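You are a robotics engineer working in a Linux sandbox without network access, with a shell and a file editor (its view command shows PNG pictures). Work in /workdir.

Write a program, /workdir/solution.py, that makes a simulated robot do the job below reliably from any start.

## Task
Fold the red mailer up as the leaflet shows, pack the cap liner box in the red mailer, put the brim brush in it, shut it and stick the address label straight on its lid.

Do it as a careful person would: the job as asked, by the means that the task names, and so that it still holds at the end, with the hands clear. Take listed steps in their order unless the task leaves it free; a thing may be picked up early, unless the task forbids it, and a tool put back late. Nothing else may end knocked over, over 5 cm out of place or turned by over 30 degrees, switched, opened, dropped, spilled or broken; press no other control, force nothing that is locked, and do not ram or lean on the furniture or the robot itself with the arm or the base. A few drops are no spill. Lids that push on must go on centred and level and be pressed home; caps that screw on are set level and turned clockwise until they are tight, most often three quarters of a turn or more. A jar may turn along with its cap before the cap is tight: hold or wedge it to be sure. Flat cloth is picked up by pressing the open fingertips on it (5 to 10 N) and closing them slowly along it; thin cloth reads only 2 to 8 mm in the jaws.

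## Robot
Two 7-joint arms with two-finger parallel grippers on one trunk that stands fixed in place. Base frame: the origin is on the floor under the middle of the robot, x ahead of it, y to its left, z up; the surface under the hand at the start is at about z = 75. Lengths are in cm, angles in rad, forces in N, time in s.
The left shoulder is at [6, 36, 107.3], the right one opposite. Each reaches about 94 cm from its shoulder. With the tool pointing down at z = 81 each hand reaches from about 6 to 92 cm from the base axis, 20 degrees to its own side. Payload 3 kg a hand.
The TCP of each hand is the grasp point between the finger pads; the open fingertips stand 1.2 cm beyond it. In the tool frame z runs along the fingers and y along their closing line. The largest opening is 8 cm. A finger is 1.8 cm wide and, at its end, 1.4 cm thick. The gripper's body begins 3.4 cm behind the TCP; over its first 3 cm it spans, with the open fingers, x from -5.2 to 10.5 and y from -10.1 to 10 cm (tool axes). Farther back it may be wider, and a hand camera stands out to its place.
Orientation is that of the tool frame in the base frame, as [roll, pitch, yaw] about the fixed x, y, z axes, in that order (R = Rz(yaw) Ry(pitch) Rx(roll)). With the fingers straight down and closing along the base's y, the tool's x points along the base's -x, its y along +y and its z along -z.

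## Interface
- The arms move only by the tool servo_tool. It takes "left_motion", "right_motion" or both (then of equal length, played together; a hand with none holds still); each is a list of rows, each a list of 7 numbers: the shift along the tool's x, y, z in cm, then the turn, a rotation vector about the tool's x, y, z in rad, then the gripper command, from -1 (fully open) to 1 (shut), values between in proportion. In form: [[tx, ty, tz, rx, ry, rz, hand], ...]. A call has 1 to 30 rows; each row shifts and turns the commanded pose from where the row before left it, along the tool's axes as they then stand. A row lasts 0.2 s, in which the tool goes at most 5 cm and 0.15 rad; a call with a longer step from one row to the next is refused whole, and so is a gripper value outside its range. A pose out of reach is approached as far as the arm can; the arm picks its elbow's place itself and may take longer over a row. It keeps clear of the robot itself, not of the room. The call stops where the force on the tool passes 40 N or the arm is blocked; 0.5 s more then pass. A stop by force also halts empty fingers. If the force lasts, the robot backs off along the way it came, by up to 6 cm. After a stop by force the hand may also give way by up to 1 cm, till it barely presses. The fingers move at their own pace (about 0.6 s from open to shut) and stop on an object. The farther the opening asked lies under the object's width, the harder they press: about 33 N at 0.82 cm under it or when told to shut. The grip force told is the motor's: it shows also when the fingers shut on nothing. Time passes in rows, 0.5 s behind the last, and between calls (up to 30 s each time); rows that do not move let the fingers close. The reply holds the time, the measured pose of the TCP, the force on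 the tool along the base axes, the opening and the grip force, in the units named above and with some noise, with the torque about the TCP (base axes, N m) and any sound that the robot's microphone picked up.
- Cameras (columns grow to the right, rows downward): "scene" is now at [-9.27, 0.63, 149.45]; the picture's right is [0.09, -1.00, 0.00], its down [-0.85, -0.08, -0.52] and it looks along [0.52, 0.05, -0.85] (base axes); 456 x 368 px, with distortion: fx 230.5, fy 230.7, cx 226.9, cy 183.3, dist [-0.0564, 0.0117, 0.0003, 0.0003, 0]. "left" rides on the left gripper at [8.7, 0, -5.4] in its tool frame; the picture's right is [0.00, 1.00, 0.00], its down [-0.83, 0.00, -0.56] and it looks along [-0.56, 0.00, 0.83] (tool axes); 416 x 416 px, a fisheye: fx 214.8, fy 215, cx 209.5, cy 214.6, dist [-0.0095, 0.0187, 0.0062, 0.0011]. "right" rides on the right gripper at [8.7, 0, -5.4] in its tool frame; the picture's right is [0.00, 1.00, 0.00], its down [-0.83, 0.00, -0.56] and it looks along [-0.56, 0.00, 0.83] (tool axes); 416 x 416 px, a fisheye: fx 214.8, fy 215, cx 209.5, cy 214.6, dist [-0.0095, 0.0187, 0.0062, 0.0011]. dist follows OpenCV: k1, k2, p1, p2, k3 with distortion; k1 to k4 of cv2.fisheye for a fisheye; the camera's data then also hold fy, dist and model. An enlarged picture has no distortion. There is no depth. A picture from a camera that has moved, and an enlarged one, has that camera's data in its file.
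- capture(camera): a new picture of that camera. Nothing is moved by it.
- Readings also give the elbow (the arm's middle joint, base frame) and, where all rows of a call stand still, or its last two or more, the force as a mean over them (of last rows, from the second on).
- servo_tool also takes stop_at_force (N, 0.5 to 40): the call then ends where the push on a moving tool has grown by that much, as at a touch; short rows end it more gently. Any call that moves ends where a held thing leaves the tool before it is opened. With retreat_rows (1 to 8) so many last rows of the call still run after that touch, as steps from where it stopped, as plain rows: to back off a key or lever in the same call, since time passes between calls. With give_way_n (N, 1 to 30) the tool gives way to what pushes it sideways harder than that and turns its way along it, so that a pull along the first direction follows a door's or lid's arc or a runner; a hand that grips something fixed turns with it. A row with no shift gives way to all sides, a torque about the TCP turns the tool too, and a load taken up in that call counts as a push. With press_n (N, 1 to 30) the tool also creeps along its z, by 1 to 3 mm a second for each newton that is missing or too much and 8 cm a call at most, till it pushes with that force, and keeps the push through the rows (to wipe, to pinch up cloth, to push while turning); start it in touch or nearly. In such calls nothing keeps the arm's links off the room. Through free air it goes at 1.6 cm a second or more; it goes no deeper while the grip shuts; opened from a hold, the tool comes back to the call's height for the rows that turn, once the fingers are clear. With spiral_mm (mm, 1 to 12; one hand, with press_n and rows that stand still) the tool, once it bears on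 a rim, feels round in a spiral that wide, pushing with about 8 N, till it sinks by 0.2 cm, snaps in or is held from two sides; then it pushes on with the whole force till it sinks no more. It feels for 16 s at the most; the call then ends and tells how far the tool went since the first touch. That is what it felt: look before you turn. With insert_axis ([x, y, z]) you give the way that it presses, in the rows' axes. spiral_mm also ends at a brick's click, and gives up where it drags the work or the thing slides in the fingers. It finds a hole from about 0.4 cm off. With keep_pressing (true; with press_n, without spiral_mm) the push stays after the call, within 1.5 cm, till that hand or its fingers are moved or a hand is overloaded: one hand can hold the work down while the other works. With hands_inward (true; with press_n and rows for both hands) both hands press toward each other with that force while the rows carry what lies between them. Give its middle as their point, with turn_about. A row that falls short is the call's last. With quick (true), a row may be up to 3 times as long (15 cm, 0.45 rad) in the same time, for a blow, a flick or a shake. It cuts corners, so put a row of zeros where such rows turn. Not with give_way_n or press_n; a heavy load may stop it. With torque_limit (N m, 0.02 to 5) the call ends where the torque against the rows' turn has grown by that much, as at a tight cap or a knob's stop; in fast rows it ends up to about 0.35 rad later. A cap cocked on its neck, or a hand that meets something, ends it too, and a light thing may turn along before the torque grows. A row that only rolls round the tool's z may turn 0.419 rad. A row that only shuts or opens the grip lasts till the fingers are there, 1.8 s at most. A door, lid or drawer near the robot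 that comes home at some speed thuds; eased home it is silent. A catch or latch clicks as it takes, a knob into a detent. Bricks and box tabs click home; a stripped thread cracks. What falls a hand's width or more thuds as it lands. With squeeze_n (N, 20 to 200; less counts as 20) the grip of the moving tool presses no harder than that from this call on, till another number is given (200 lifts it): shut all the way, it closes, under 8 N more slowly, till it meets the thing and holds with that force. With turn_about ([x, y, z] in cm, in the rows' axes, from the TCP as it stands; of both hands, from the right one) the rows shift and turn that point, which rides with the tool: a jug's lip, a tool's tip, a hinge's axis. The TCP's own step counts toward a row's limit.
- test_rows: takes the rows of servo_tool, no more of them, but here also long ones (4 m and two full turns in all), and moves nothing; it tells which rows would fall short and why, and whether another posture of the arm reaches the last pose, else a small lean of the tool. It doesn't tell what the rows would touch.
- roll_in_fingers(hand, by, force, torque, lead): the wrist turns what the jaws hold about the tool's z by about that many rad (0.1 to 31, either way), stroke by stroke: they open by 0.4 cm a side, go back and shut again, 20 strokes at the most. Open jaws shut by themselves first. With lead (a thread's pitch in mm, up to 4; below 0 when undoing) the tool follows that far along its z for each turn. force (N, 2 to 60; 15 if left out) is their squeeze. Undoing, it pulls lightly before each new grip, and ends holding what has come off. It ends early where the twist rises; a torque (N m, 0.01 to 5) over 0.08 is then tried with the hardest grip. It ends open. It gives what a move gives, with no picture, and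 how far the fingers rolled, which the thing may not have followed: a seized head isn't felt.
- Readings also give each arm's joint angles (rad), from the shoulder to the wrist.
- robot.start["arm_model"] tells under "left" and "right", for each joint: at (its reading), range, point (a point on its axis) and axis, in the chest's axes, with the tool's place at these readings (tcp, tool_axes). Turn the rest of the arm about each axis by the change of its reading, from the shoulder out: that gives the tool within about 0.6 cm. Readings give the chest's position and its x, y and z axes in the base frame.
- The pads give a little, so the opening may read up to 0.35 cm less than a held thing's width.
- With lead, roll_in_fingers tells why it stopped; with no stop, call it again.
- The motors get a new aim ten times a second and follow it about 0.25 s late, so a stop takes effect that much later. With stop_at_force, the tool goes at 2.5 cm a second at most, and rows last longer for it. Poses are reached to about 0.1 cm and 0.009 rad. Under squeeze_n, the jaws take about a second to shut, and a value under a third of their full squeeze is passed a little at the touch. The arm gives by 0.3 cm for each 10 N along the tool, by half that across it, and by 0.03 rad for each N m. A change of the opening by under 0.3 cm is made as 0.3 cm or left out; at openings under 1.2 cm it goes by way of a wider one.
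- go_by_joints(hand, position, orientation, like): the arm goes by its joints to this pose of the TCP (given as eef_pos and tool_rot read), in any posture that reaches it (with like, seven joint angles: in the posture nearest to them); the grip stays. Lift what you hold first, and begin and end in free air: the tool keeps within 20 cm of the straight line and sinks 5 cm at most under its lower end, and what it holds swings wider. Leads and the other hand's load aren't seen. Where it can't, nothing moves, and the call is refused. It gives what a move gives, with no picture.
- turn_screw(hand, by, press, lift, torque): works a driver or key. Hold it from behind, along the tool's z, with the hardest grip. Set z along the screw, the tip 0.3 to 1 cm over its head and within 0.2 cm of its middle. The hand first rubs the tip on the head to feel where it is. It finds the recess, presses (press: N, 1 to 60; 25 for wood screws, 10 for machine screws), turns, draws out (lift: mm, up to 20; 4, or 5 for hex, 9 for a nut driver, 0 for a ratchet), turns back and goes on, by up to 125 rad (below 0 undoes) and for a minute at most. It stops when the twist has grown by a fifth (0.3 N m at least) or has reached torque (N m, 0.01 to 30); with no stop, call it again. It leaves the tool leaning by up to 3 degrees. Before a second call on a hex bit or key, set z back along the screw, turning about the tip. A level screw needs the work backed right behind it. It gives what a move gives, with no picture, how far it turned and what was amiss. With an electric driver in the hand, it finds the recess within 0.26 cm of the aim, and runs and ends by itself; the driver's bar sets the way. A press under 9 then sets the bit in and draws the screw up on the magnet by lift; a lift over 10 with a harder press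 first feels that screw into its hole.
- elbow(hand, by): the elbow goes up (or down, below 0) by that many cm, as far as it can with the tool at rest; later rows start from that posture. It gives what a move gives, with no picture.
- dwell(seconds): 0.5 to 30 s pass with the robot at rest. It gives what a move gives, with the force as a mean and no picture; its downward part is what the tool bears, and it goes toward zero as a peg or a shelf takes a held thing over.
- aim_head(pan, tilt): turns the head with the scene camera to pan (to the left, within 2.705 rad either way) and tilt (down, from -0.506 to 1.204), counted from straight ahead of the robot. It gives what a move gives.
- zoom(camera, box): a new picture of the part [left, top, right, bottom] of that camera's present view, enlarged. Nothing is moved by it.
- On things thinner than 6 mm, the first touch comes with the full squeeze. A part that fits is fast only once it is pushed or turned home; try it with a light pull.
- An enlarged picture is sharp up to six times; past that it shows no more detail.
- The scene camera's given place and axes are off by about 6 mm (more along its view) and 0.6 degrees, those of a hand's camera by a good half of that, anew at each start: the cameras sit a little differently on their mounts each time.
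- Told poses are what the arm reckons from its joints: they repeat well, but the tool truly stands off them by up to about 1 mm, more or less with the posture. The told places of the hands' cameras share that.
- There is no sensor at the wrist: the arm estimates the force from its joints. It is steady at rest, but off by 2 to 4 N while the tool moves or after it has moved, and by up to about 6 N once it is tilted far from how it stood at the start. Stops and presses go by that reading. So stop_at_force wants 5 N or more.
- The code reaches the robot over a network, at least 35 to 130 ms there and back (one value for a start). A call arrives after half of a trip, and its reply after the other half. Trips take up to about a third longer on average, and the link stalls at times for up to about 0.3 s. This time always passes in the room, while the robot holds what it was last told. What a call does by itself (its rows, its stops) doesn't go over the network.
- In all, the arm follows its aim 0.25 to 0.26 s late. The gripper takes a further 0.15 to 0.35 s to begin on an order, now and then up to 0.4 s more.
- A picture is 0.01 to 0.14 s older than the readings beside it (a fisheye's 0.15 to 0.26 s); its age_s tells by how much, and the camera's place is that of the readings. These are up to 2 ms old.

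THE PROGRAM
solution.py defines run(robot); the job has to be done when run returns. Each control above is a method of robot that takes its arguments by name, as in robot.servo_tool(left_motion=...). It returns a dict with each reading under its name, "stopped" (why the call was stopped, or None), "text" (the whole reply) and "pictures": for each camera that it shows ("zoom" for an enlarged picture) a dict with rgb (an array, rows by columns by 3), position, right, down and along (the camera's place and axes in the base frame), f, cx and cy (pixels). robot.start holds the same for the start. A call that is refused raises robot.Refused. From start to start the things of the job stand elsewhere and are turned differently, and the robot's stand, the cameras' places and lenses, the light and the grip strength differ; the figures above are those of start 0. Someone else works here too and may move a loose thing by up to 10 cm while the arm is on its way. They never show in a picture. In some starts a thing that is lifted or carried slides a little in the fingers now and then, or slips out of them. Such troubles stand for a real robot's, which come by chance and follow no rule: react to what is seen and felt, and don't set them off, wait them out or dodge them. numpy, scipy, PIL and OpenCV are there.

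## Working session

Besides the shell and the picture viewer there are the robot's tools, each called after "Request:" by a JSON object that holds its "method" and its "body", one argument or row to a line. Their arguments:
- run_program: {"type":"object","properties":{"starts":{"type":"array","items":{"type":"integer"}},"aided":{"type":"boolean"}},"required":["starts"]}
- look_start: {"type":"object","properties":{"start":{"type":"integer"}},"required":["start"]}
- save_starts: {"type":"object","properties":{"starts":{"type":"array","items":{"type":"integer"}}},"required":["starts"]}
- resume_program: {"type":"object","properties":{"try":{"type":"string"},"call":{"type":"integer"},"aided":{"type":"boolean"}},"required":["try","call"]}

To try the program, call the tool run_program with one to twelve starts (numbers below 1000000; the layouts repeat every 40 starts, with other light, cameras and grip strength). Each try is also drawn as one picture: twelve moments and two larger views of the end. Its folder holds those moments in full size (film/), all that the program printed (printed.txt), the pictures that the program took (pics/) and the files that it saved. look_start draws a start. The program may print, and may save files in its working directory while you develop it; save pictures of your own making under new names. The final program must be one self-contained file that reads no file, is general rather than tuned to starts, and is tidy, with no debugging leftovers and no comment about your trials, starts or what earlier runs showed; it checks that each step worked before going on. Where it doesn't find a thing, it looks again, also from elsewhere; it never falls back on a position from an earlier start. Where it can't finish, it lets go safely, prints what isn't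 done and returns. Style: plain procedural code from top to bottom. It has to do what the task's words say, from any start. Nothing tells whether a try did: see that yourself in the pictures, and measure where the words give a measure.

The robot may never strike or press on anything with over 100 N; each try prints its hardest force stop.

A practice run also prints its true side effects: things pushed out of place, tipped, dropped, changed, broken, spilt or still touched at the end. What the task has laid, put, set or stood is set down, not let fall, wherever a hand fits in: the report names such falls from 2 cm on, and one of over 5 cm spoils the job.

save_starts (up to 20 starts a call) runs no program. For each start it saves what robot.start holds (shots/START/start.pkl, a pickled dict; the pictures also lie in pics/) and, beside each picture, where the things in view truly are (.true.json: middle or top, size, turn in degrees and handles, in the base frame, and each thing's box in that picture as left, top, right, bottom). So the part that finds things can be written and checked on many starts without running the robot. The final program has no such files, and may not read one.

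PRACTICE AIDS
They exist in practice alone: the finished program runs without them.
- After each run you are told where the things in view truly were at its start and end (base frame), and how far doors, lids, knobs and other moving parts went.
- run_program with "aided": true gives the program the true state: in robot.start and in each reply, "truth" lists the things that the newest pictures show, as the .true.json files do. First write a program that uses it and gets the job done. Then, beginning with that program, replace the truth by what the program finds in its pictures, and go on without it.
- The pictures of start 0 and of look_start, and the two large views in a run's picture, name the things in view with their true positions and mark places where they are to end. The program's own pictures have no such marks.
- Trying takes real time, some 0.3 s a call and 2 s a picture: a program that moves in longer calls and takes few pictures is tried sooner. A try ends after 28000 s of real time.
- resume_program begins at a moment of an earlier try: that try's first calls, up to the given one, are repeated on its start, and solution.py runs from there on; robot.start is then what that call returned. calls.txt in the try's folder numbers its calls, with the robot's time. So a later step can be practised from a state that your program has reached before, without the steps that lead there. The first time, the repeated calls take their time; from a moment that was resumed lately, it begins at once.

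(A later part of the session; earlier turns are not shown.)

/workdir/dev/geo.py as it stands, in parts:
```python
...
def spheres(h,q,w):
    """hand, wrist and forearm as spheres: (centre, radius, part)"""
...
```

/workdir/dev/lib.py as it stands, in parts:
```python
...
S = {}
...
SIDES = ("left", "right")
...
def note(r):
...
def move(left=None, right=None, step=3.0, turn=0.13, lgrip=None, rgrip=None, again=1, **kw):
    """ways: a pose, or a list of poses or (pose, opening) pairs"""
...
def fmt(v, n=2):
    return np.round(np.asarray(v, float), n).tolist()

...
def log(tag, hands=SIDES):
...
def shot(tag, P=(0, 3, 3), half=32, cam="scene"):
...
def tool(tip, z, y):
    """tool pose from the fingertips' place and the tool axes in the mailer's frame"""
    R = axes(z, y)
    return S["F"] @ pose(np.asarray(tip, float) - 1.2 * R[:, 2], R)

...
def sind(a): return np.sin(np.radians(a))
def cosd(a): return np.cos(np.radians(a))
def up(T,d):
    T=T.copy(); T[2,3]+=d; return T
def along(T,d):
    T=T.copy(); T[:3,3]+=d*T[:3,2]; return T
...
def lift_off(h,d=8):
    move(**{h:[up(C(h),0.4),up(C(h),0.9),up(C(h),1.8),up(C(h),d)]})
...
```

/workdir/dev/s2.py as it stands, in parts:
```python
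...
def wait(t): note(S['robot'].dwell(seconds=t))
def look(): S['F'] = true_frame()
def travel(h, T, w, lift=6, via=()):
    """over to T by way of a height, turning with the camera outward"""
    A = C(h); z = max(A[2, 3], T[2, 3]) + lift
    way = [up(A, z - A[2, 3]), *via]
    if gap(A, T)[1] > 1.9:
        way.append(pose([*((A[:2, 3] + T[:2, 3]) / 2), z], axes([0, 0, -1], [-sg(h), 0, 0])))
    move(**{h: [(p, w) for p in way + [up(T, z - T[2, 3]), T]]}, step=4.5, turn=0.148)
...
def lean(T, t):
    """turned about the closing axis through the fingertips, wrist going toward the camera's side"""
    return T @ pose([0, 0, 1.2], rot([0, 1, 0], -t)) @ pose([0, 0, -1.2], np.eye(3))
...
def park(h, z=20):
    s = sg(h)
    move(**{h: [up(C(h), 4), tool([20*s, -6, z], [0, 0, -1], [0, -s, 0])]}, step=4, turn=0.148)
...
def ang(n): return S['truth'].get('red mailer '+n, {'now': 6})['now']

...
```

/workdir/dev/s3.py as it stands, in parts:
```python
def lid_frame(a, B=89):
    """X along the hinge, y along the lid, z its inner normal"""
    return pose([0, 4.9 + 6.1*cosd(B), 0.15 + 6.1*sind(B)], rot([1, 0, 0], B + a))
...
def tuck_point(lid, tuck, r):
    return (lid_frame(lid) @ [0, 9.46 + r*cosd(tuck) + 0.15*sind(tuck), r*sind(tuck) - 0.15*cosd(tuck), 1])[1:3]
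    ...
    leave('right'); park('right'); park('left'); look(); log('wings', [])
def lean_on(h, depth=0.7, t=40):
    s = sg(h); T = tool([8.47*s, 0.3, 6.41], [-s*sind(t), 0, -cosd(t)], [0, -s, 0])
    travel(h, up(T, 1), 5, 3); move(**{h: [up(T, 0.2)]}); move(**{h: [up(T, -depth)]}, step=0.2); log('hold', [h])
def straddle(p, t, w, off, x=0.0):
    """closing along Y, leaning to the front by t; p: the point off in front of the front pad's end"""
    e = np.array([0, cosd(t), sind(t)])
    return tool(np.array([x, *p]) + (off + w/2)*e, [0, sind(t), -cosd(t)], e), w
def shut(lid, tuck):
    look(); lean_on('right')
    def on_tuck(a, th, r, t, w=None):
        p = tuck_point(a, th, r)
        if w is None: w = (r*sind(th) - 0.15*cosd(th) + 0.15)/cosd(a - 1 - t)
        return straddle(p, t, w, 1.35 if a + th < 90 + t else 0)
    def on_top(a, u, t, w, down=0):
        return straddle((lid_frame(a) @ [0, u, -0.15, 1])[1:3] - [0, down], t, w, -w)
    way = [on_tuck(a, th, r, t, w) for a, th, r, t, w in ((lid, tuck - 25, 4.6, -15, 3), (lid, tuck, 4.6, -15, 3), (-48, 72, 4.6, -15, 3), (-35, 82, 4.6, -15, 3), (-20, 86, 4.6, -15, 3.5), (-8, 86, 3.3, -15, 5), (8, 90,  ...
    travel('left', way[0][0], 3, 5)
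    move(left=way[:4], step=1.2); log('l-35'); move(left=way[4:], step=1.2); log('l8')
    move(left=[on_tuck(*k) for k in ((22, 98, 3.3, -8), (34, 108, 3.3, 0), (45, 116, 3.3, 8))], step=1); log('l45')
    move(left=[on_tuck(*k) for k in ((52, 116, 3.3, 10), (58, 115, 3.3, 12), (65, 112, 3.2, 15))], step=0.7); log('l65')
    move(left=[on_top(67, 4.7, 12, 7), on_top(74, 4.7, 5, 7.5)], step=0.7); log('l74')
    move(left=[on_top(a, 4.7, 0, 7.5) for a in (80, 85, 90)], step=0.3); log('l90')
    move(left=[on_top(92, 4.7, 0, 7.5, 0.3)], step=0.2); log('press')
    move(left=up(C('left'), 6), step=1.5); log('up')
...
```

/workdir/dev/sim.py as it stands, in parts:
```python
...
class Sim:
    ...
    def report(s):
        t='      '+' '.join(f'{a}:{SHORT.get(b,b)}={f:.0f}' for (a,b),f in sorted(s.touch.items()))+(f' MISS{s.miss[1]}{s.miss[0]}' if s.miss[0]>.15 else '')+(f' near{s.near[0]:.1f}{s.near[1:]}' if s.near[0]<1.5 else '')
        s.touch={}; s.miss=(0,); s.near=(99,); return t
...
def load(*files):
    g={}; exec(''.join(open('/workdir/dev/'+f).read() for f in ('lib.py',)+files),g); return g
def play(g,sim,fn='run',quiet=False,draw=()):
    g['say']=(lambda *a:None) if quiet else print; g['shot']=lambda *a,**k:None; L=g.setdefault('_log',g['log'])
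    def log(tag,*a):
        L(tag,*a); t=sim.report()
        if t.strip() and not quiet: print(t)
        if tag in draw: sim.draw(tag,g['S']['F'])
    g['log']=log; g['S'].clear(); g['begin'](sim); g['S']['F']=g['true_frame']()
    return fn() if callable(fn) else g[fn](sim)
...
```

```bash
cd /workdir; ./lq; ./callat 064 417.7; tail -30 runs/064*/calls.txt | cut -c1-200
```

```text
/workdir/runs/064_start3
[at] t=386.3 R tip[36.76, 1.22, 1.99] f[-0.4, -0.2, 0.0] w6.46 @[50.7, 26.3, 75.1] -90.0 t0 F=90 B=90 lid=-59 tuck=55 Lw=92
grip 4.35 20.6 {'name': 'cap liner box', 'centre': [52.4, -6.7, 76.8], 'size': [10.5, 4.5, 1.7], 'yaw': -97.0, 'tilt': 4, 'foot_top_z': [75.8, 77.8]}
{'name': 'cap liner box', 'centre': [50.9, -9.6, 85.2], 'size': [10.5, 4.5, 1.7], 'yaw': -97.0, 'tilt': 4, 'foot_top_z': [84.2, 86.2]}
   shot over: @[50.7, 26.3, 75.1] -90.0 t0 F=90 B=90 lid=-59 tuck=55 Lw=92 Rw=91
[down] t=395.5 R tip[3.6, 0.46, 4.11] f[0.5, -0.1, 2.8] w4.36 @[50.8, 26.5, 75.1] -90.0 t0 F=90 B=90 lid=-59 Rw=91
{'name': 'cap liner box', 'centre': [51.3, 26.2, 77.8], 'size': [10.5, 4.5, 1.7], 'yaw': -92.0, 'tilt': 18, 'foot_top_z': [75.3, 80.4]}
   shot in: @[50.8, 26.5, 75.1] -90.0 t0 F=90 B=90 lid=-59 Rw=91
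{'name': 'cap liner box', 'centre': [51.3, 26.2, 77.8], 'size': [10.5, 4.5, 1.7], 'yaw': -92.0, 'tilt': 18, 'foot_top_z': [75.3, 80.4]}
[out] t=399.2 R tip[3.67, -0.75, 12.91] f[-0.8, 0.2, 0.2] w5.05 @[50.7, 26.5, 75.1] -90.0 t0 F=90 B=90 lid=-59 tuck=55 Lw=92 Rw=91
   shot out: @[50.7, 26.5, 75.1] -90.0 t0 F=90 B=90 lid=-59 tuck=55 Lw=92 Rw=91
{'name': 'cap liner box', 'centre': [51.1, 25.8, 76.1], 'size': [10.5, 4.5, 1.7], 'yaw': -92.0, 'tilt': 0, 'foot_top_z': [75.3, 77.0]}
[at] t=403.5 R tip[33.02, -6.03, 1.51] f[-0.1, -0.2, 0.2] w5.05 @[50.7, 26.5, 75.1] -90.0 t0 Lw=92
grip 3.1 20.9 {'name': 'brim brush', 'centre': [44.7, -6.7, 76.7], 'size': [9.0, 3.2, 1.8], 'yaw': -91.0, 'tilt': 0, 'foot_top_z': [75.8, 77.6]}
{'name': 'brim brush', 'centre': [44.7, -6.8, 85.7], 'size': [9.0, 3.2, 1.8], 'yaw': -91.0, 'tilt': 0, 'foot_top_z': [84.8, 86.6]}
   shot over: @[50.7, 26.5, 75.1] -90.0 t0 F=90 B=90 lid=-59 Lw=92 Rw=91
[down] t=412.0 R tip[0.0, 0.37, 2.91] f[-1.2, -0.2, 0.9] w3.1 @[50.7, 26.5, 75.2] -90.0 t0 F=90 B=90
{'name': 'brim brush', 'centre': [51.0, 26.3, 78.1], 'size': [9.0, 3.2, 1.8], 'yaw': -90.0, 'tilt': 7, 'foot_top_z': [77.0, 79.2]}
   shot in: @[50.7, 26.5, 75.2] -90.0 t0 F=90 B=90
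{'name': 'brim brush', 'centre': [51.1, 26.3, 78.1], 'size': [9.0, 3.2, 1.8], 'yaw': -90.0, 'tilt': 7, 'foot_top_z': [77.0, 79.2]}
[out] t=415.6 R tip[0.0, -0.71, 11.8] f[0.1, 0.7, -0.4] w3.8 @[50.7, 26.5, 75.1] -90.0 t0 F=90 B=90 lid=-59 Lw=92 Rw=91
   shot out: @[50.7, 26.5, 75.1] -90.0 t0 F=90 B=90 lid=-59 Lw=92 Rw=91
{'name': 'brim brush', 'centre': [51.1, 26.3, 77.9], 'size': [9.0, 3.2, 1.8], 'yaw': -90.0, 'tilt': 0, 'foot_top_z': [77.0, 78.8]}
[packed] t=417.7 @[50.7, 26.5, 75.1] -90.0 t0 Lw=92 Rw=91
  drift right [0.05, 0.02, 0.58] 0.005 f11 t=422.8
[hold] t=422.8 R tip[8.45, 0.35, 6.29] f[-0.5, -2.9, 10.2] w5.0 @[50.7, 26.5, 75.1] -90.0 t0 F=90 B=90 lid=-59 tuck=55 Rw=91
[l-35] t=429.0 L tip[-0.06, 10.12, 16.55] f[2.1, 1.7, 0.1] w2.96 R tip[8.47, 0.37, 6.24] f[-0.8, -1.5, 10.7] w4.99 @[50.7, 26.5, 75.1] -90.0 t0 F=90 B=90 lid=-34 tuck=77 Lw=92 Rw=91
[l8] t=431.2 L tip[-0.07, 2.92, 14.79] f[-1.1, 0.5, 2.5] w5.07 R tip[8.49, 0.37, 6.23] f[-0.8, -1.3, 10.3] w4.99 @[50.7, 26.5, 75.1] -90.0 t0 F=90 B=91 lid=9 tuck=86 Lw=92 Rw=91
  !! left hand out of reach, approached as far as the arm can row 3 (row 3: the arm would meet the other arm; short by 0.8 cm and 0.035 rad)
  drift left [2.49, 0.12, 3.57] 0.316 f4 t=432.7
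[l45] t=432.7 L tip[-0.12, 1.23, 13.86] f[-1.2, -0.3, 3.5] w3.98 R tip[8.49, 0.37, 6.23] f[-0.8, -1.3, 10.6] w4.99  <left hand out of reach, approached as far as the arm can: row 3 (row 3: the arm would meet the other arm; short by 0.8 cm and 0.035 rad)>@[50.7, 26.5, 75.1] -90.0 t0 F=90 B=90 lid=18 tuck=96 Lw=92 Rw=91
  !! left hand out of reach, approached as far as the arm can row 1 (row 1: the arm would meet the other arm; short by 0.7 cm and 0.052 rad)
  drift left [3.28, 0.12, 6.04] 0.440 f4 t=433.5
[l65] t=433.5 L tip[-0.11, 1.23, 13.86] f[-2.0, -0.3, 3.7] w3.98 R tip[8.48, 0.37, 6.23] f[-0.8, -1.2, 10.6] w4.99  <left hand out of reach, approached as far as the arm can: row 1 (row 1: the arm would meet the other arm; short by 0.7 cm and 0.052 rad)>@[50.7, 26.5, 75.1] -90.0 t0 F=90 B=90 lid=18 tuck=96 Lw=92 Rw=91
  !! left hand out of reach, approached as far as the arm can row 2 (row 2: the arm would meet the other arm; short by 0.7 cm and 0.035 rad)
  drift left [4.32, 0.04, 5.88] 0.232 f4 t=436.0
[l74] t=436.0 L tip[-0.04, 0.87, 13.33] f[0.5, -0.4, 4.1] w5.32 R tip[8.49, 0.37, 6.23] f[-0.8, -1.9, 11.2] w4.99  <left hand out of reach, approached as far as the arm can: row 2 (row 2: the arm would meet the other arm; short by 0.7 cm and 0.035 rad)>@[50.7, 26.5, 75.1] -90.0 t0 F=90 B=90 lid=25 tuck=89 Lw=92 Rw=91
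  !! left hand out of reach, approached as far as the arm can row 6 (row 6: the arm would meet the other arm; short by 0.3 cm and 0.0 rad)
  drift left [4.46, 0.05, 6.75] 0.147 f3 t=437.8
[l90] t=437.8 L tip[-0.05, 0.84, 13.24] f[-0.5, 0.5, 2.6] w7.53 R tip[8.49, 0.37, 6.23] f[-0.9, -1.8, 10.9] w4.99  <left hand out of reach, approached as far as the arm can: row 6 (row 6: the arm would meet the other arm; short by 0.3 cm and 0.0 rad)>@[50.7, 26.5, 75.1] -90.0 t0 F=90 B=90 lid=31 tuck=72 Lw=92 Rw=91
  drift left [3.12, 0.03, 5.03] 0.102 f3 t=444.4
198 444.4 s servo_tool
08:42:17
187 417.7 s servo_tool
169 393.2 s capture
170 393.3 s zoom
171 395.5 s servo_tool
172 395.6 s zoom
173 397.4 s servo_tool
174 399.2 s servo_tool
175 399.3 s capture
176 401.7 s servo_tool
177 403.5 s servo_tool
178 405.5 s servo_tool
179 407.1 s servo_tool
180 409.7 s servo_tool
181 409.8 s zoom
182 412.0 s servo_tool
183 412.1 s zoom
184 413.8 s servo_tool
185 415.6 s servo_tool
186 415.6 s capture
187 417.7 s servo_tool
188 420.4 s servo_tool
189 421.2 s servo_tool
190 422.8 s servo_tool
191 425.8 s servo_tool
192 429.0 s servo_tool
193 431.2 s servo_tool
194 432.7 s servo_tool
195 433.5 s servo_tool
196 436.0 s servo_tool
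197 437.8 s servo_tool
198 444.4 s servo_tool
```

```bash
cd /workdir/dev; python3 - <<'E'
s=open('s3.py').read()
s=s.replace('''def straddle(p, t, w, off, x=0.0):''','''def straddle(p, t, w, off, x=-1.0):''')
s=s.replace('''    return tool(np.array([x, *p]) + (off + w/2)*e, [0, sind(t), -cosd(t)], e), w''','''    return lean(tool(np.array([x, *p]) + (off + w/2)*e, [0, sind(t), -cosd(t)], e), 15), w''')
open('s3.py','w').write(s)
E
cat > t1.py <<'E'
from sim import *
g=load('s2.py','s3.py'); globals().update(g)
A={'front wall':89,'back wall':89,'lid':-60,'tuck flap':56,'left lid wing':88,'right lid wing':88}
for h in SIDES: A.update({f'{h} {n}':90 for n in ('front ear','back ear','outer wall','wall top','inner wall')})
def go():
    move(left=tool([-20, -6, 20], [0, 0, -1], [0, 1, 0]),right=tool([20,-6,20],[0,0,-1],[0,-1,0])); shut(-60,56)
sim=Sim(at=(50.7,26.4,-90),edge=35,hard=0.57,ang=A,neg=-170)
try: play(g,sim,go,draw=('l8','l45','l65','l90'))
except Halt: pass
E
sed -i 's/if s.near\[0\]<1.5/if s.near[0]<5/' sim.py; ./tq
```

```text
[hold] R tip[8.64, 0.3, 6.12] f[4.0, 0.1, 14.8] @[50.7, 26.4, 75.2] -90 t0 F=89 B=87 lid=-62 tuck=56 Lw=88 Rw=88
      R+:Rt=8 R-:Rt=7
[l-35] L tip[-0.98, 10.15, 16.53] f[1.4, 1.5, 2.0] w2.99 R tip[8.62, 0.29, 5.99] f[4.3, -0.6, 9.9] @[50.7, 26.6, 75.2] -90 t0 F=89 B=91 lid=-36 tuck=80 Lw=88 Rw=88
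       R+:Rt=8 R-:Rt=7
[l8] L tip[-0.97, 2.98, 14.88] f[2.0, -0.2, 5.2] w5.02 R tip[8.61, 0.29, 5.99] f[3.9, -0.1, 9.9] @[50.7, 26.6, 75.2] -90 t0 F=89 B=91 lid=8 tuck=90 Lw=88 Rw=88
       R+:Rt=6 R-:Rt=5
[l45] L tip[-1.01, -0.99, 10.41] f[-0.3, -4.4, 4.3] w3.98 R tip[8.6, 0.34, 5.94] f[3.6, 2.1, 8.1] @[50.8, 26.7, 75.2] -91 t0 F=89 B=87 lid=51 tuck=108 Lw=88 Rw=89
       R+:Rt=9 R-:Rt=9 near2.7(5, 5)
[l65] L tip[-1.03, -1.6, 8.02] f[-0.7, -2.7, 5.7] w4.89 R tip[8.61, 0.38, 5.9] f[4.4, 3.5, 6.3] @[51.0, 26.7, 75.2] -91 t0 F=88 B=86 lid=71 tuck=99 Lw=88 Rw=89
      L+:lid=6  R+:Rt=3 R-:Rt=9 near2.2(5, 5)
[l74] L tip[-1.02, -3.17, 7.58] f[-0.1, 0.4, 4.6] w7.51 R tip[8.62, 0.36, 5.9] f[5.0, 2.4, 6.2] @[51.0, 26.7, 75.2] -91 t0 F=87 B=86 lid=79 tuck=95 Lw=89 Rw=89
      L+:lid=6  R-:Rt=10 near1.6(5, 5)
[l90] L tip[-1.01, -3.44, 6.59] f[-0.0, -0.2, 3.8] w7.5 R tip[8.61, 0.35, 5.89] f[4.7, 2.1, 6.0] @[51.0, 26.7, 75.2] -91 t0 F=87 B=87 lid=93 tuck=86 Lw=88 Rw=89
      L+:lid=5 R-:Rt=8 near1.7(5, 5)
[press] L tip[-1.02, -3.43, 6.39] f[0.6, -0.0, 12.8] w7.5 R tip[8.6, 0.36, 5.89] f[4.3, 2.8, 6.0] @[51.0, 26.7, 75.2] -91 t0 F=87 B=87 lid=94 tuck=85 Lw=88 Rw=88
      L+:lid=13 R-:Rt=8 near1.6(5, 5)
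[up] L tip[-1.0, -3.45, 12.02] f[-0.0, -0.0, 0.0] w7.5 R tip[8.56, 0.34, 5.88] f[2.7, 1.6, 5.8] @[51.0, 26.8, 75.2] -91 t0 F=87 B=90 lid=86 tuck=93 Lw=88 Rw=89
      L+:lid=12 R-:Rt=7 near2.0(5, 5)
```

```bash
cd /workdir/dev; cat >> t1.py <<'E'
a,b=(spheres(h,sim.q[h],5) for h in SIDES)
d=np.linalg.norm(a[:,None,:3]-b[None,:,:3],axis=2)-a[:,None,3]-b[None,:,3]
for k in np.argsort(d.ravel())[:6]:
    i,j=np.unravel_index(k,d.shape); print(round(d[i,j],1),len(a)-i,fmt(a[i],1),len(b)-j,fmt(b[j],1))
for h in SIDES: print(fmt(sim.q[h]),fmt(fk(h,sim.q[h])[1][[3,5,6]],1))
E
./tq | tail -8
```

```text
4.5 7 [41.7, 22.2, 111.1, 4.8, 5.0] 7 [42.0, 10.6, 103.1, 4.8, 5.0]
7.8 8 [40.1, 26.7, 109.9, 5.0, 5.0] 7 [42.0, 10.6, 103.1, 4.8, 5.0]
8.3 7 [41.7, 22.2, 111.1, 4.8, 5.0] 6 [40.4, 5.5, 106.4, 4.2, 5.0]
8.9 14 [47.3, 26.0, 95.7, 2.0, 2.0] 14 [51.0, 15.5, 89.2, 2.0, 2.0]
9.2 86 [50.5, 27.3, 87.7, 0.7, 0.0] 14 [51.0, 15.5, 89.2, 2.0, 2.0]
9.3 7 [41.7, 22.2, 111.1, 4.8, 5.0] 8 [42.1, 6.7, 99.9, 5.0, 5.0]
[0.49, -0.01, -0.32, 2.66, 0.55, 0.51, -1.89] [[14.0, 34.7, 138.9], [38.9, 30.4, 108.9], [47.3, 30.3, 97.8]]
[0.24, 0.86, 0.69, 1.89, 0.6, 0.09, -1.54] [[32.1, -24.3, 123.0], [42.2, 3.7, 97.3], [51.0, 10.7, 89.3]]
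```

View /workdir/m.png

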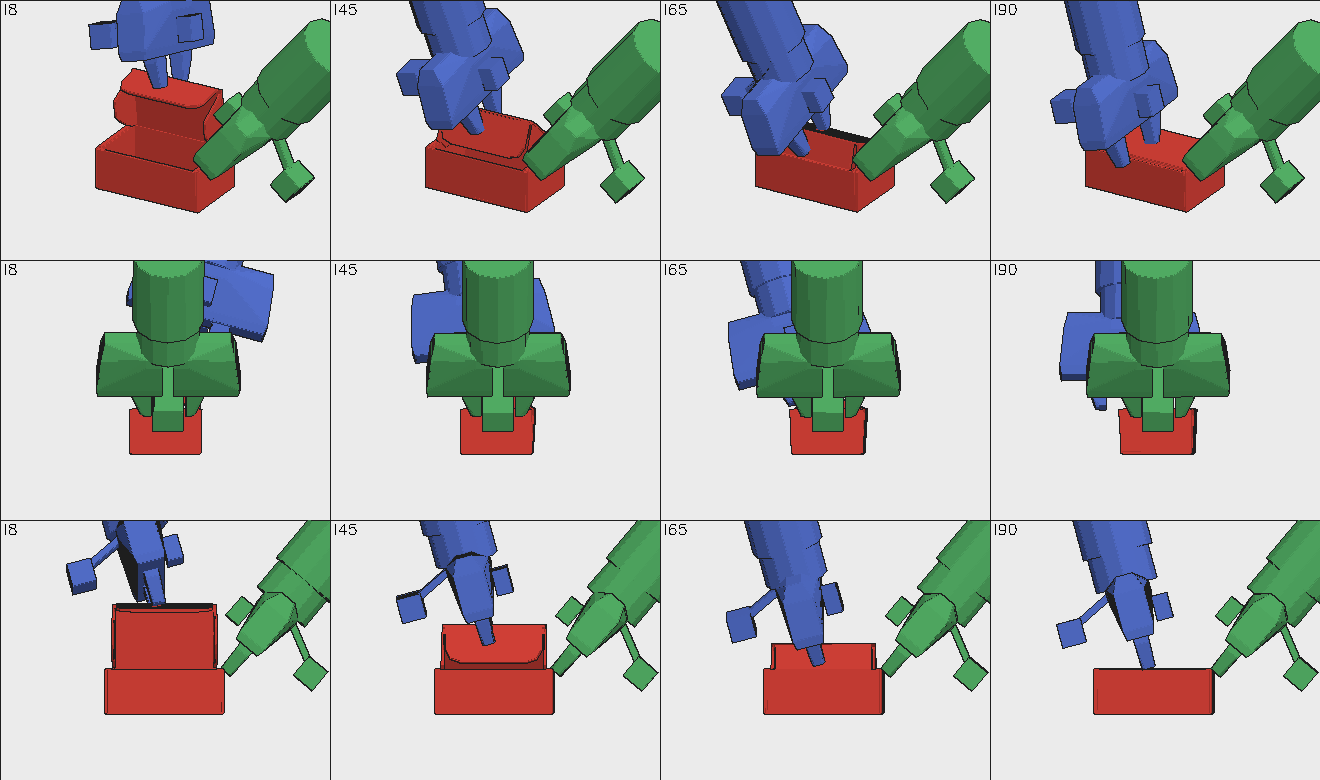

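```bash
cd /workdir/dev; sed -i 's/\[0, sind(t), -cosd(t)\], e), 15), w/[0, sind(t), -cosd(t)], e), 22), w/; s/def lean_on(h, depth=0.7, t=40)/def lean_on(h, depth=0.7, t=45)/' s3.py; ./tq | head -18
cat > e15.py <<'E'
def main():
    S['edge']=35; S['bl']=-1.9
    note(S['robot'].capture(camera='scene')); look()
    shut(ang('lid'), ang('tuck flap')); park('left'); shot('shut', (0, 0, 6), 24); lift_off('right'); park('right'); wait(10); shot('end', (0, 0, 6), 24)
E
./mk s2.py s3.py e15.py
```

```text
[hold] R tip[8.65, 0.3, 6.06] f[4.5, 0.1, 12.8] @[50.7, 26.4, 75.2] -90 t0 F=89 B=87 lid=-62 tuck=56 Lw=88 Rw=88
 R+:Rt=1 R-:Rt=1
[l-35] L tip[-0.98, 10.15, 16.53] f[1.3, 1.6, 2.1] w2.99 R tip[8.59, 0.28, 5.92] f[3.3, -0.7, 7.4] @[50.7, 26.6, 75.2] -90 t0 F=89 B=91 lid=-36 tuck=80 Lw=88 Rw=88
 R+:Rt=2 R-:Rt=1
[l8] L tip[-0.99, 2.97, 14.89] f[1.5, -0.4, 5.5] w5.02 R tip[8.58, 0.3, 5.92] f[2.8, -0.1, 7.7] @[50.7, 26.6, 75.2] -90 t0 F=89 B=91 lid=8 tuck=91 Lw=88 Rw=88
 R+:Rt=1 R-:Rt=0
[l45] L tip[-1.05, -0.99, 10.45] f[-1.1, -4.4, 5.7] w4.01 R tip[8.59, 0.32, 5.84] f[3.8, 0.8, 4.5] @[51.0, 26.7, 75.2] -91 t0 F=89 B=87 lid=52 tuck=106 Lw=88 Rw=89
      L+:lid=4 R+:Rt=1 R-:Rt=5
[l65] L tip[-1.05, -1.59, 8.01] f[-1.1, -2.1, 5.7] w4.88 R tip[8.58, 0.36, 5.83] f[3.7, 2.7, 4.1] @[51.1, 26.7, 75.2] -91 t0 F=87 B=86 lid=72 tuck=98 Lw=89 Rw=89
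      L+:lid=8 R-:Rt=1
[l74] L tip[-1.03, -3.17, 7.57] f[-0.8, 0.3, 4.5] w7.51 R tip[8.6, 0.35, 5.83] f[4.2, 2.0, 3.9] @[51.1, 26.7, 75.2] -92 t0 F=87 B=87 lid=80 tuck=95 Lw=88 Rw=89
      L+:lid=5 R-:Rt=0 near4.9(5, 5)
[l90] L tip[-1.03, -3.43, 6.6] f[-0.8, -0.0, 4.0] w7.5 R tip[8.6, 0.34, 5.83] f[4.4, 1.7, 3.8] @[51.1, 26.7, 75.2] -92 t0 F=87 B=88 lid=94 tuck=85 Lw=88 Rw=89
      L+:lid=4 near4.8(5, 5)
[press] L tip[-1.06, -3.43, 6.47] f[0.1, -0.2, 15.9] w7.5 R tip[8.58, 0.36, 5.84] f[3.6, 2.4, 4.6] @[51.1, 26.8, 75.2] -92 t0 F=87 B=88 lid=94 tuck=85 Lw=88 Rw=89
      L+:lid=16 near4.7(5, 5)
[up] L tip[-1.0, -3.45, 12.02] f[-0.0, 0.0, 0.0] w7.5 R tip[8.54, 0.33, 5.82] f[1.8, 0.9, 3.9] @[51.1, 26.8, 75.2] -91 t0 F=87 B=91 lid=88 tuck=91 Lw=88 Rw=89
      L+:lid=15 near5.0(5, 5)
```

Request:
{"method": "resume_program", "body": {
  "try": "064_start3",
  "call": 187,
  "aided": true
}}

```text
start 3: the program ran to its end; ended at 458 s after 20 calls; force stops 0; side effects: none; picture: runs/065_start3/film.png
truly, at the start (base frame, cm): red mailer middle [49.7, 20.3, 75.1], turned -111.0 degrees; cap liner box middle [52.3, -9.6, 76.6], turned -84.0 degrees; red mailer inside top [50.1, 20.2, 75.3], turned -111.0 degrees; brim brush middle [44.9, -10.5, 76.7], turned -84.0 degrees; address label middle [63.3, -8.4, 83.3], turned -84.0 degrees; red mailer left outer wall middle [53.9, 30.9, 75.1], turned to -0.0 degrees (shut 90.0, open 0.0); cap brush middle [65.9, -32.8, 76.6], turned -62.0 degrees; red mailer left wall top middle [55.2, 34.1, 75.1], turned to -0.0 degrees (shut 90.0, open 0.0); red mailer left back ear middle [60.7, 26.9, 75.1], turned to 0.0 degrees (shut 90.0, open 0.0); red mailer left front ear middle [46.2, 32.6, 75.1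], turned to -0.0 degrees (shut 90.0, open 0.0); red mailer left inner wall middle [56.4, 37.1, 75.1], turned to -0.0 degrees (shut 90.0, open 0.0); red mailer back wall middle [57.2, 17.4, 75.1], turned to -0.0 degrees (shut 90.0, open 0.0); label feeder middle [67.3, -8.0, 79.5], turned -84.0 degrees; red mailer front wall middle [42.4, 23.2, 75.1], turned to 0.0 degrees (shut 90.0, open 0.0); red mailer left lid wing middle [67.8, 23.3, 75.1], turned to 0.0 degrees (shut 90.0, open 0.0); parcel board middle [57.8, -9.0, 75.4], turned -84.0 degrees
truly, at the end (base frame, cm): red mailer middle [50.7, 26.7, 75.1], turned -90.0 degrees; cap liner box middle [51.2, 26.1, 76.1], turned -92.0 degrees; red mailer inside top [51.1, 26.7, 75.3], turned -90.0 degrees; brim brush middle [51.1, 26.5, 77.9], turned -90.0 degrees; address label middle [63.3, -6.9, 83.3], turned -91.0 degrees; red mailer left wall top middle [50.8, 34.8, 81.3], turned to 84.0 degrees (shut 90.0, open 0.0); red mailer right wall top middle [50.7, 18.7, 81.3], turned to 86.7 degrees (shut 90.0, open 0.0); red mailer left lid wing middle [58.6, 33.9, 85.6], turned to 91.6 degrees (shut 90.0, open 0.0); red mailer right lid wing middle [58.6, 19.6, 85.6], turned to 91.0 degrees (shut 90.0, open 0.0); red mailer right front ear middle [47.9, 18.7, 78.1], turned to 89.4 degrees (shut 90.0, open 0.0); red mailer left outer wall middle [50.8, 35.1, 78.2], turned to 89.6 degrees (shut 90.0, open 0.0); red mailer right outer wall middle [50.7, 18.4, 78.2], turned to 89.5 degrees (shut 90.0, open 0.0); red mailer left inner wall middle [50.8, 34.4, 78.4], turned to 95.3 degrees (shut 90.0, open 0.0); red mailer right inner wall middle [50.7, 19.1, 78.3], turned to 92.6 degrees (shut 90.0, open 0.0); red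 mailer front wall middle [45.8, 26.8, 78.2], turned to 89.5 degrees (shut 90.0, open 0.0); red mailer lid middle [59.7, 26.7, 83.7], turned to -58.8 degrees (shut 90.0, open 0.0)
truly, parts that move: red mailer left outer wall turns from 90 (shut) to 0 (open) degrees: -0 at the start, -0 to 89.6 on the way, 89.6 at the end; red mailer left wall top turns from 90 (shut) to 0 (open) degrees: -0 at the start, -0 to 84 on the way, 84 at the end; red mailer left back ear turns from 90 (shut) to 0 (open) degrees: 0 at the start, 0 to 89.4 on the way, 89.4 at the end; red mailer left front ear turns from 90 (shut) to 0 (open) degrees: -0 at the start, -0 to 89.4 on the way, 89.4 at the end; red mailer left inner wall turns from 90 (shut) to 0 (open) degrees: -0 at the start, -0 to 95.3 on the way, 95.3 at the end; red mailer back wall turns from 90 (shut) to 0 (open) degrees: -0 at the start, -0 to 89.9 on the way, 89.7 at the end; red mailer front wall turns from 90 (shut) to 0 (open) degrees: 0 at the start, 0 to 89.5 on the way, 89.5 at the end; red mailer left lid wing turns from 90 (shut) to 0 (open) degrees: 0 at the start, 0 to 91.6 on the way, 91.6 at the end
```

```bash
cd /workdir; ./lq
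```

```text
/workdir/runs/065_start3
  drift right [0.1, -0.02, 0.54] 0.003 f11 t=423.0
[hold] t=423.0 R tip[8.49, 0.4, 6.25] f[-1.2, -2.1, 10.7] w5.0 @[50.7, 26.5, 75.1] -90.0 t0 F=90 B=90 lid=-59 tuck=55 Rw=91
[l-35] t=429.7 L tip[-1.14, 10.07, 16.48] f[0.2, 1.0, -1.4] w2.97 R tip[8.52, 0.42, 6.04] f[0.5, -0.1, 7.1] w5.0 @[50.7, 26.6, 75.1] -90.0 t0 F=90 B=90 lid=-59 tuck=42 Lw=92 Rw=91
[l8] t=431.9 L tip[-1.1, 2.89, 14.8] f[-0.5, 0.8, 1.0] w4.97 R tip[8.51, 0.42, 6.03] f[-0.7, -1.1, 6.7] w5.0 @[50.7, 26.6, 75.1] -90.0 t0 F=90 B=90 lid=-59 tuck=42 Lw=92 Rw=91
[l45] t=433.9 L tip[-1.11, -1.0, 10.34] f[1.0, -0.5, 0.6] w3.96 R tip[8.51, 0.42, 6.02] f[-1.1, -1.3, 6.9] w5.0 @[50.7, 26.7, 75.1] -90.0 t0 F=90 B=90 lid=-59 Lw=92 Rw=91
[l65] t=435.7 L tip[-1.06, -1.65, 7.93] f[0.1, -0.3, 1.3] w4.66 R tip[8.51, 0.42, 6.01] f[-1.1, -1.2, 6.3] w5.0 @[50.7, 26.7, 75.1] -90.0 t0 F=90 B=90 Rw=91
  drift left [-0.12, 0.16, 0.1] 0.004 f1 t=436.9
[l74] t=436.9 L tip[-1.16, -3.3, 7.54] f[1.0, 0.4, 0.1] w7.55 R tip[8.5, 0.42, 6.01] f[-1.2, -0.5, 6.1] w5.0 @[50.7, 26.7, 75.1] -90.0 t0 F=90 B=90 Rw=91
[l90] t=438.8 L tip[-0.95, -3.43, 6.45] f[-0.9, 1.0, -1.1] w7.55 R tip[8.52, 0.43, 6.01] f[-1.0, -0.7, 5.3] w5.0 @[50.7, 26.7, 75.1] -90.0 t0 F=90 B=90 Rw=91
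[press] t=440.0 L tip[-0.97, -3.44, 6.0] f[0.1, 0.7, -0.3] w7.55 R tip[8.52, 0.43, 6.01] f[-0.7, -0.9, 5.8] w5.0 @[50.7, 26.7, 75.1] -90.0 t0 F=90 B=90 Rw=91
[up] t=441.4 L tip[-1.0, -3.42, 11.93] f[0.3, 2.0, 0.4] w7.55 R tip[8.51, 0.43, 6.01] f[-1.0, -0.6, 4.5] w5.0 @[50.7, 26.7, 75.1] -90.0 t0 F=90 B=90 lid=-59 Rw=91
   shot shut: @[50.8, 26.7, 75.1] -90.0 t0 F=90 B=90 lid=-59 tuck=42 Rw=91
  drift right [0.02, -0.03, -0.63] 0.011 f3 t=445.5
   shot end: @[50.7, 26.7, 75.1] -90.0 t0 Lw=92 Rw=91
207 458.2 s zoom
08:45:53
```

```bash
cd /workdir/dev; sed -i "s/shut(ang('lid'), ang('tuck flap'))/shut(-59, 55)/" e15.py; ./mk s2.py s3.py e15.py
```

```text
(no output)
```

Request:
{"method": "resume_program", "body": {
  "try": "064_start3",
  "call": 187,
  "aided": true
}}

```text
start 3: the program ran to its end; ended at 458 s after 20 calls; force stops 0; side effects: none; picture: runs/066_start3/film.png
truly, at the start (base frame, cm): red mailer middle [49.7, 20.3, 75.1], turned -111.0 degrees; cap liner box middle [52.3, -9.6, 76.6], turned -84.0 degrees; red mailer inside top [50.1, 20.2, 75.3], turned -111.0 degrees; brim brush middle [44.9, -10.5, 76.7], turned -84.0 degrees; address label middle [63.3, -8.4, 83.3], turned -84.0 degrees; red mailer left outer wall middle [53.9, 30.9, 75.1], turned to -0.0 degrees (shut 90.0, open 0.0); cap brush middle [65.9, -32.8, 76.6], turned -62.0 degrees; red mailer left wall top middle [55.2, 34.1, 75.1], turned to -0.0 degrees (shut 90.0, open 0.0); red mailer left back ear middle [60.7, 26.9, 75.1], turned to 0.0 degrees (shut 90.0, open 0.0); red mailer left front ear middle [46.2, 32.6, 75.1], turned to -0.0 degrees (shut 90.0, open 0.0); red mailer left inner wall middle [56.4, 37.1, 75.1], turned to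 -0.0 degrees (shut 90.0, open 0.0); red mailer back wall middle [57.2, 17.4, 75.1], turned to -0.0 degrees (shut 90.0, open 0.0); label feeder middle [67.3, -8.0, 79.5], turned -84.0 degrees; red mailer front wall middle [42.4, 23.2, 75.1], turned to 0.0 degrees (shut 90.0, open 0.0); red mailer left lid wing middle [67.8, 23.3, 75.1], turned to 0.0 degrees (shut 90.0, open 0.0); parcel board middle [57.8, -9.0, 75.4], turned -84.0 degrees
truly, at the end (base frame, cm): red mailer middle [51.3, 27.5, 75.1], turned -94.0 degrees; cap liner box middle [51.8, 26.7, 76.1], turned -96.0 degrees; red mailer inside top [51.7, 27.5, 75.3], turned -94.0 degrees; brim brush middle [51.7, 27.1, 77.9], turned -94.0 degrees; address label middle [63.3, -6.9, 83.3], turned -91.0 degrees; red mailer left lid wing middle [51.9, 34.6, 83.5], turned to 91.5 degrees (shut 90.0, open 0.0); red mailer right lid wing middle [50.9, 20.3, 83.5], turned to 91.0 degrees (shut 90.0, open 0.0); red mailer left wall top middle [51.9, 35.5, 81.3], turned to 84.0 degrees (shut 90.0, open 0.0); red mailer tuck flap middle [47.4, 27.7, 88.6], turned to 49.2 degrees (shut 90.0, open 0.0); red mailer right wall top middle [50.8, 19.5, 81.3], turned to 86.6 degrees (shut 90.0, open 0.0); red mailer left outer wall middle [51.9, 35.8, 78.2], turned to 89.6 degrees (shut 90.0, open 0.0); red mailer left inner wall middle [51.8, 35.1, 78.4], turned to 95.3 degrees (shut 90.0, open 0.0); red mailer right front ear middle [48.1, 19.7, 78.0], turned to 89.4 degrees (shut 90.0, open 0.0); red mailer right outer wall middle [50.8, 19.1, 78.2], turned to 89.6 degrees (shut 90.0, open 0.0); red mailer right inner wall middle [50.9, 19.9, 78.3], turned to 92.7 degrees (shut 90.0, open 0.0); red mailer lid middle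 [53.1, 27.4, 84.9], turned to 38.4 degrees (shut 90.0, open 0.0)
truly, parts that move: red mailer left outer wall turns from 90 (shut) to 0 (open) degrees: -0 at the start, -0 to 89.6 on the way, 89.6 at the end; red mailer left wall top turns from 90 (shut) to 0 (open) degrees: -0 at the start, -0 to 84 on the way, 84 at the end; red mailer left back ear turns from 90 (shut) to 0 (open) degrees: 0 at the start, 0 to 89.4 on the way, 89.4 at the end; red mailer left front ear turns from 90 (shut) to 0 (open) degrees: -0 at the start, -0 to 89.4 on the way, 89.4 at the end; red mailer left inner wall turns from 90 (shut) to 0 (open) degrees: -0 at the start, -0 to 95.3 on the way, 95.3 at the end; red mailer back wall turns from 90 (shut) to 0 (open) degrees: -0 at the start, -0 to 91.2 on the way, 91.2 at the end; red mailer front wall turns from 90 (shut) to 0 (open) degrees: 0 at the start, 0 to 90.4 on the way, 90.4 at the end; red mailer left lid wing turns from 90 (shut) to 0 (open) degrees: 0 at the start, 0 to 91.6 on the way, 91.5 at the end
```

```bash
cd /workdir; ./lq
```

```text
/workdir/runs/066_start3
  drift right [0.1, 0.05, 0.57] 0.004 f12 t=423.0
[hold] t=423.0 R tip[8.42, 0.4, 6.28] f[0.6, -3.9, 11.2] w4.99 @[50.7, 26.5, 75.1] -90.0 t0 F=90 B=90 lid=-59 tuck=55 Rw=91
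[l-35] t=429.5 L tip[-1.11, 10.05, 16.44] f[1.8, 1.4, 0.1] w2.96 R tip[8.53, 0.44, 6.03] f[-0.4, -1.4, 5.1] w5.0 @[50.7, 26.6, 75.1] -90.0 t0 F=90 B=90 lid=-32 tuck=81 Lw=92 Rw=91
[l8] t=431.7 L tip[-1.07, 2.89, 14.83] f[-0.5, 0.0, 3.3] w5.08 R tip[8.54, 0.44, 6.03] f[-0.2, -1.2, 5.5] w5.0 @[50.7, 26.6, 75.1] -90.0 t0 F=90 B=91 lid=12 tuck=87 Lw=92 Rw=91
[l45] t=433.7 L tip[-1.17, -0.96, 10.37] f[-2.2, -1.6, 2.4] w4.01 R tip[8.55, 0.51, 5.96] f[-2.5, -0.2, 4.0] w5.02 @[51.8, 27.1, 75.2] -96.0 t0 F=90 B=90 lid=53 tuck=96 Lw=92 Rw=91
[l65] t=436.0 L tip[-1.07, -1.61, 7.92] f[-1.5, -1.0, 2.0] w4.95 R tip[8.47, 0.51, 5.92] f[-2.1, -1.0, 3.8] w5.02 @[52.1, 27.2, 75.1] -98.0 t0 F=90 lid=73 tuck=79 Lw=92 Rw=91
[l74] t=437.2 L tip[-1.06, -3.28, 7.5] f[0.0, 1.4, 2.3] w7.52 R tip[8.46, 0.44, 5.91] f[-1.4, -1.6, 2.6] w5.0 @[51.8, 27.3, 75.1] -96.0 t0 F=90 lid=77 tuck=56 Lw=92 Rw=91
[l90] t=438.9 L tip[-1.14, -3.45, 6.9] f[-0.4, -1.0, 11.7] w7.47 R tip[8.49, 0.38, 5.73] f[-1.6, -0.8, 0.7] w5.02 @[51.7, 27.4, 75.1] -96.0 t0 F=90 lid=86 tuck=42 Lw=92 Rw=91
[press] t=440.1 L tip[-1.13, -3.37, 6.76] f[-0.4, -3.8, 24.4] w7.41 R tip[8.52, 0.34, 5.71] f[-1.3, -0.4, 0.1] w5.03 @[51.7, 27.4, 75.1] -96.0 t0 F=90 lid=87 tuck=27 Lw=92 Rw=91
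[up] t=441.5 L tip[-1.11, -3.45, 12.07] f[0.4, 1.9, 0.6] w7.49 R tip[8.5, 0.34, 5.64] f[-2.3, -1.0, -0.6] w5.0 @[51.4, 27.5, 75.1] -94.0 t0 F=90 B=91 lid=48 tuck=49 Lw=92 Rw=91
  drift left [-0.14, 0.12, 0.01] 0.003 f0 t=443.4
   shot shut: @[51.3, 27.5, 75.1] -94.0 t0 F=90 B=91 lid=38 tuck=49 Lw=92 Rw=91
  drift right [0.02, -0.06, -0.66] 0.011 f2 t=445.4
   shot end: @[51.3, 27.5, 75.1] -94.0 t0 tuck=49 Lw=92 Rw=91
207 458.1 s zoom
08:47:44
```

```bash
cd /workdir/dev; python3 - <<'E'
s=open('s3.py').read()
s=s.replace("def lean_on(h, depth=0.7, t=45)","def lean_on(h, depth=0.7, t=38)").replace("travel(h, up(T, 1), 5, 3); move(**{h: [up(T, 0.2)]})","travel(h, up(T, 1), 6.5, 3); move(**{h: [up(T, 0.2)]})")
s=s.replace("return lean(tool(np.array([x, *p]) + (off + w/2)*e, [0, sind(t), -cosd(t)], e), 22), w","return along(lean(tool(np.array([x, *p]) + (off + w/2)*e, [0, sind(t), -cosd(t)], e), 22), -0.3), w")
a=s.index("    move(left=[on_tuck(*k) for k in ((22, 98"); b=s.index("    move(left=[on_top(67")
s=s[:a]+'''    def across(a, th, r, u):
        p = tuck_point(a, th, r); d = (lid_frame(a) @ [0, u, -0.15, 1])[1:3] - p
        return straddle(p, np.degrees(np.arctan2(d[1], d[0])), np.linalg.norm(d), 0)
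    move(left=[across(*k) for k in ((22, 98, 3.3, 7), (34, 108, 3.3, 5.2), (45, 116, 3.3, 4))], step=0.7); log('l45')
    move(left=[across(*k) for k in ((52, 119, 3.3, 3.6), (58, 118, 3.3, 3.4), (65, 113, 3.1, 3.3))], step=0.5); log('l65')
'''+s[b:]
s=s.replace("on_top(67, 4.7, 12, 7), on_top(74, 4.7, 5, 7.5)","on_top(67, 3.6, 6, 7), on_top(74, 4.7, 3, 7.5)")
open('s3.py','w').write(s)
E
sed -i '/^a,b=/,$d' t1.py; ./tq
```

```text
[hold] R tip[8.63, 0.3, 6.15] f[3.7, 0.1, 15.6] @[50.7, 26.4, 75.2] -90 t0 F=89 B=87 lid=-62 tuck=56 Lw=88 Rw=88
      R+:Rt=8 R-:Rt=7
[l-35] L tip[-1.1, 10.22, 16.79] f[1.0, 1.4, 1.8] w2.99 R tip[8.63, 0.29, 6.03] f[4.6, -0.5, 11.3] @[50.7, 26.5, 75.2] -90 t0 F=89 B=91 lid=-37 tuck=78 Lw=88 Rw=88
       R+:Rt=8 R-:Rt=7
[l8] L tip[-1.09, 3.05, 15.13] f[2.0, 0.1, 4.7] w5.01 R tip[8.62, 0.29, 6.02] f[4.2, -0.4, 10.9] @[50.7, 26.6, 75.2] -90 t0 F=89 B=91 lid=6 tuck=89 Lw=88 Rw=88
       R+:Rt=8 R-:Rt=6
[l45] L tip[-1.1, -0.3, 10.01] f[1.5, -4.3, 4.6] w5.29 R tip[8.61, 0.33, 6.01] f[3.9, 1.8, 10.6] @[50.7, 26.6, 75.2] -90 t0 F=89 B=89 lid=46 tuck=112 Lw=88 Rw=89
        R+:Rt=8 R-:Rt=9
[l65] L tip[-1.11, -0.97, 8.12] f[1.8, -4.6, 9.7] w6.03 R tip[8.63, 0.36, 6.0] f[4.5, 2.9, 9.9] @[50.8, 26.6, 75.2] -90 t0 F=89 B=87 lid=67 tuck=103 Lw=88 Rw=89
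      L+:lid=10   R+:Rt=7 R-:Rt=7
[l74] L tip[-1.16, -3.14, 7.99] f[-1.4, 2.8, 4.9] w7.54 R tip[8.6, 0.26, 5.88] f[4.2, -1.6, 5.7] @[50.3, 26.9, 75.2] -88 t0 F=87 B=91 lid=67 tuck=103 Lw=88 Rw=89
      L+:lid=10  R+:Rt=8 R-:Rt=7
[l90] L tip[-1.13, -3.45, 6.89] f[-0.1, -0.6, 4.6] w7.49 R tip[8.6, 0.26, 5.88] f[4.5, -1.3, 5.4] @[50.3, 26.9, 75.2] -88 t0 F=87 B=91 lid=87 tuck=92 Lw=88 Rw=89
      L+:lid=7 R+:Rt=7
[press] L tip[-1.14, -3.44, 6.56] f[0.4, -0.6, 9.4] w7.49 R tip[8.6, 0.28, 5.88] f[4.2, -0.5, 5.7] @[50.3, 26.9, 75.2] -88 t0 F=87 B=91 lid=91 tuck=89 Lw=88 Rw=88
      L+:lid=10 R+:Rt=7
[up] L tip[-1.11, -3.45, 12.3] f[-0.0, -0.0, 0.0] w7.5 R tip[8.55, 0.27, 5.86] f[2.5, -1.0, 5.1] @[50.3, 26.9, 75.2] -88 t0 F=87 B=91 lid=83 tuck=95 Lw=88 Rw=89
      L+:lid=9 R+:Rt=7
```

```bash
cd /workdir/dev; python3 - <<'E'
s=open('s3.py').read()
s=s.replace("""    move(left=[across(*k) for k in ((52, 119, 3.3, 3.6), (58, 118, 3.3, 3.4), (65, 113, 3.1, 3.3))], step=0.5); log('l65')""","""    for k in ((52, 119, 3.3, 3.6), (58, 118, 3.3, 3.4), (65, 113, 3.1, 3.3)): move(left=[across(*k)], step=0.5); log('l%d' % k[0])""")
open('s3.py','w').write(s)
E
./mk s2.py s3.py e15.py
```

```text
(no output)
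```

Request:
{"method": "resume_program", "body": {
  "try": "064_start3",
  "call": 187,
  "aided": true
}}

```text
start 3: the program ran to its end; ended at 461 s after 22 calls; force stops 0; side effects: none; picture: runs/067_start3/film.png
truly, at the start (base frame, cm): red mailer middle [49.7, 20.3, 75.1], turned -111.0 degrees; cap liner box middle [52.3, -9.6, 76.6], turned -84.0 degrees; red mailer inside top [50.1, 20.2, 75.3], turned -111.0 degrees; brim brush middle [44.9, -10.5, 76.7], turned -84.0 degrees; address label middle [63.3, -8.4, 83.3], turned -84.0 degrees; red mailer left outer wall middle [53.9, 30.9, 75.1], turned to -0.0 degrees (shut 90.0, open 0.0); cap brush middle [65.9, -32.8, 76.6], turned -62.0 degrees; red mailer left wall top middle [55.2, 34.1, 75.1], turned to -0.0 degrees (shut 90.0, open 0.0); red mailer left back ear middle [60.7, 26.9, 75.1], turned to 0.0 degrees (shut 90.0, open 0.0); red mailer left front ear middle [46.2, 32.6, 75.1], turned to -0.0 degrees (shut 90.0, open 0.0); red mailer left inner wall middle [56.4, 37.1, 75.1], turned to -0.0 degrees (shut 90.0, open 0.0); red mailer back wall middle [57.2, 17.4, 75.1], turned to -0.0 degrees (shut 90.0, open 0.0); label feeder middle [67.3, -8.0, 79.5], turned -84.0 degrees; red mailer front wall middle [42.4, 23.2, 75.1], turned to 0.0 degrees (shut 90.0, open 0.0); red mailer left lid wing middle [67.8, 23.3, 75.1], turned to 0.0 degrees (shut 90.0, open 0.0); parcel board middle [57.8, -9.0, 75.4], turned -84.0 degrees
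truly, at the end (base frame, cm): red mailer middle [49.9, 27.0, 75.1], turned -86.0 degrees; cap liner box middle [50.4, 26.4, 76.1], turned -88.0 degrees; red mailer inside top [50.3, 27.1, 75.3], turned -86.0 degrees; brim brush middle [50.3, 26.8, 77.9], turned -85.0 degrees; address label middle [63.3, -6.9, 83.3], turned -91.0 degrees; red mailer left wall top middle [49.3, 35.0, 81.3], turned to 83.9 degrees (shut 90.0, open 0.0); red mailer right wall top middle [50.5, 19.0, 81.3], turned to 86.7 degrees (shut 90.0, open 0.0); red mailer left outer wall middle [49.3, 35.4, 78.2], turned to 89.6 degrees (shut 90.0, open 0.0); red mailer left lid wing middle [49.5, 34.2, 78.8], turned to 91.6 degrees (shut 90.0, open 0.0); red mailer left inner wall middle [49.3, 34.7, 78.4], turned to 95.4 degrees (shut 90.0, open 0.0); red mailer right front ear middle [47.7, 18.8, 78.1], turned to 89.4 degrees (shut 90.0, open 0.0); red mailer right outer wall middle [50.6, 18.7, 78.2], turned to 89.6 degrees (shut 90.0, open 0.0); red mailer right lid wing middle [50.6, 19.9, 78.8], turned to 91.0 degrees (shut 90.0, open 0.0); red mailer right inner wall middle [50.5, 19.4, 78.3], turned to 92.6 degrees (shut 90.0, open 0.0); red mailer lid middle [50.0, 27.0, 81.0], turned to 91.5 degrees (shut 90.0, open 0.0); red mailer front wall middle [45.0, 26.7, 78.2], turned to 89.3 degrees (shut 90.0, open 0.0)
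truly, parts that move: red mailer left outer wall turns from 90 (shut) to 0 (open) degrees: -0 at the start, -0 to 89.6 on the way, 89.6 at the end; red mailer left wall top turns from 90 (shut) to 0 (open) degrees: -0 at the start, -0 to 84 on the way, 83.9 at the end; red mailer left back ear turns from 90 (shut) to 0 (open) degrees: 0 at the start, 0 to 89.4 on the way, 89.4 at the end; red mailer left front ear turns from 90 (shut) to 0 (open) degrees: -0 at the start, -0 to 89.4 on the way, 89.4 at the end; red mailer left inner wall turns from 90 (shut) to 0 (open) degrees: -0 at the start, -0 to 95.4 on the way, 95.4 at the end; red mailer back wall turns from 90 (shut) to 0 (open) degrees: -0 at the start, -0 to 91 on the way, 91 at the end; red mailer front wall turns from 90 (shut) to 0 (open) degrees: 0 at the start, 0 to 90.1 on the way, 89.3 at the end; red mailer left lid wing turns from 90 (shut) to 0 (open) degrees: 0 at the start, 0 to 91.6 on the way, 91.6 at the end
```

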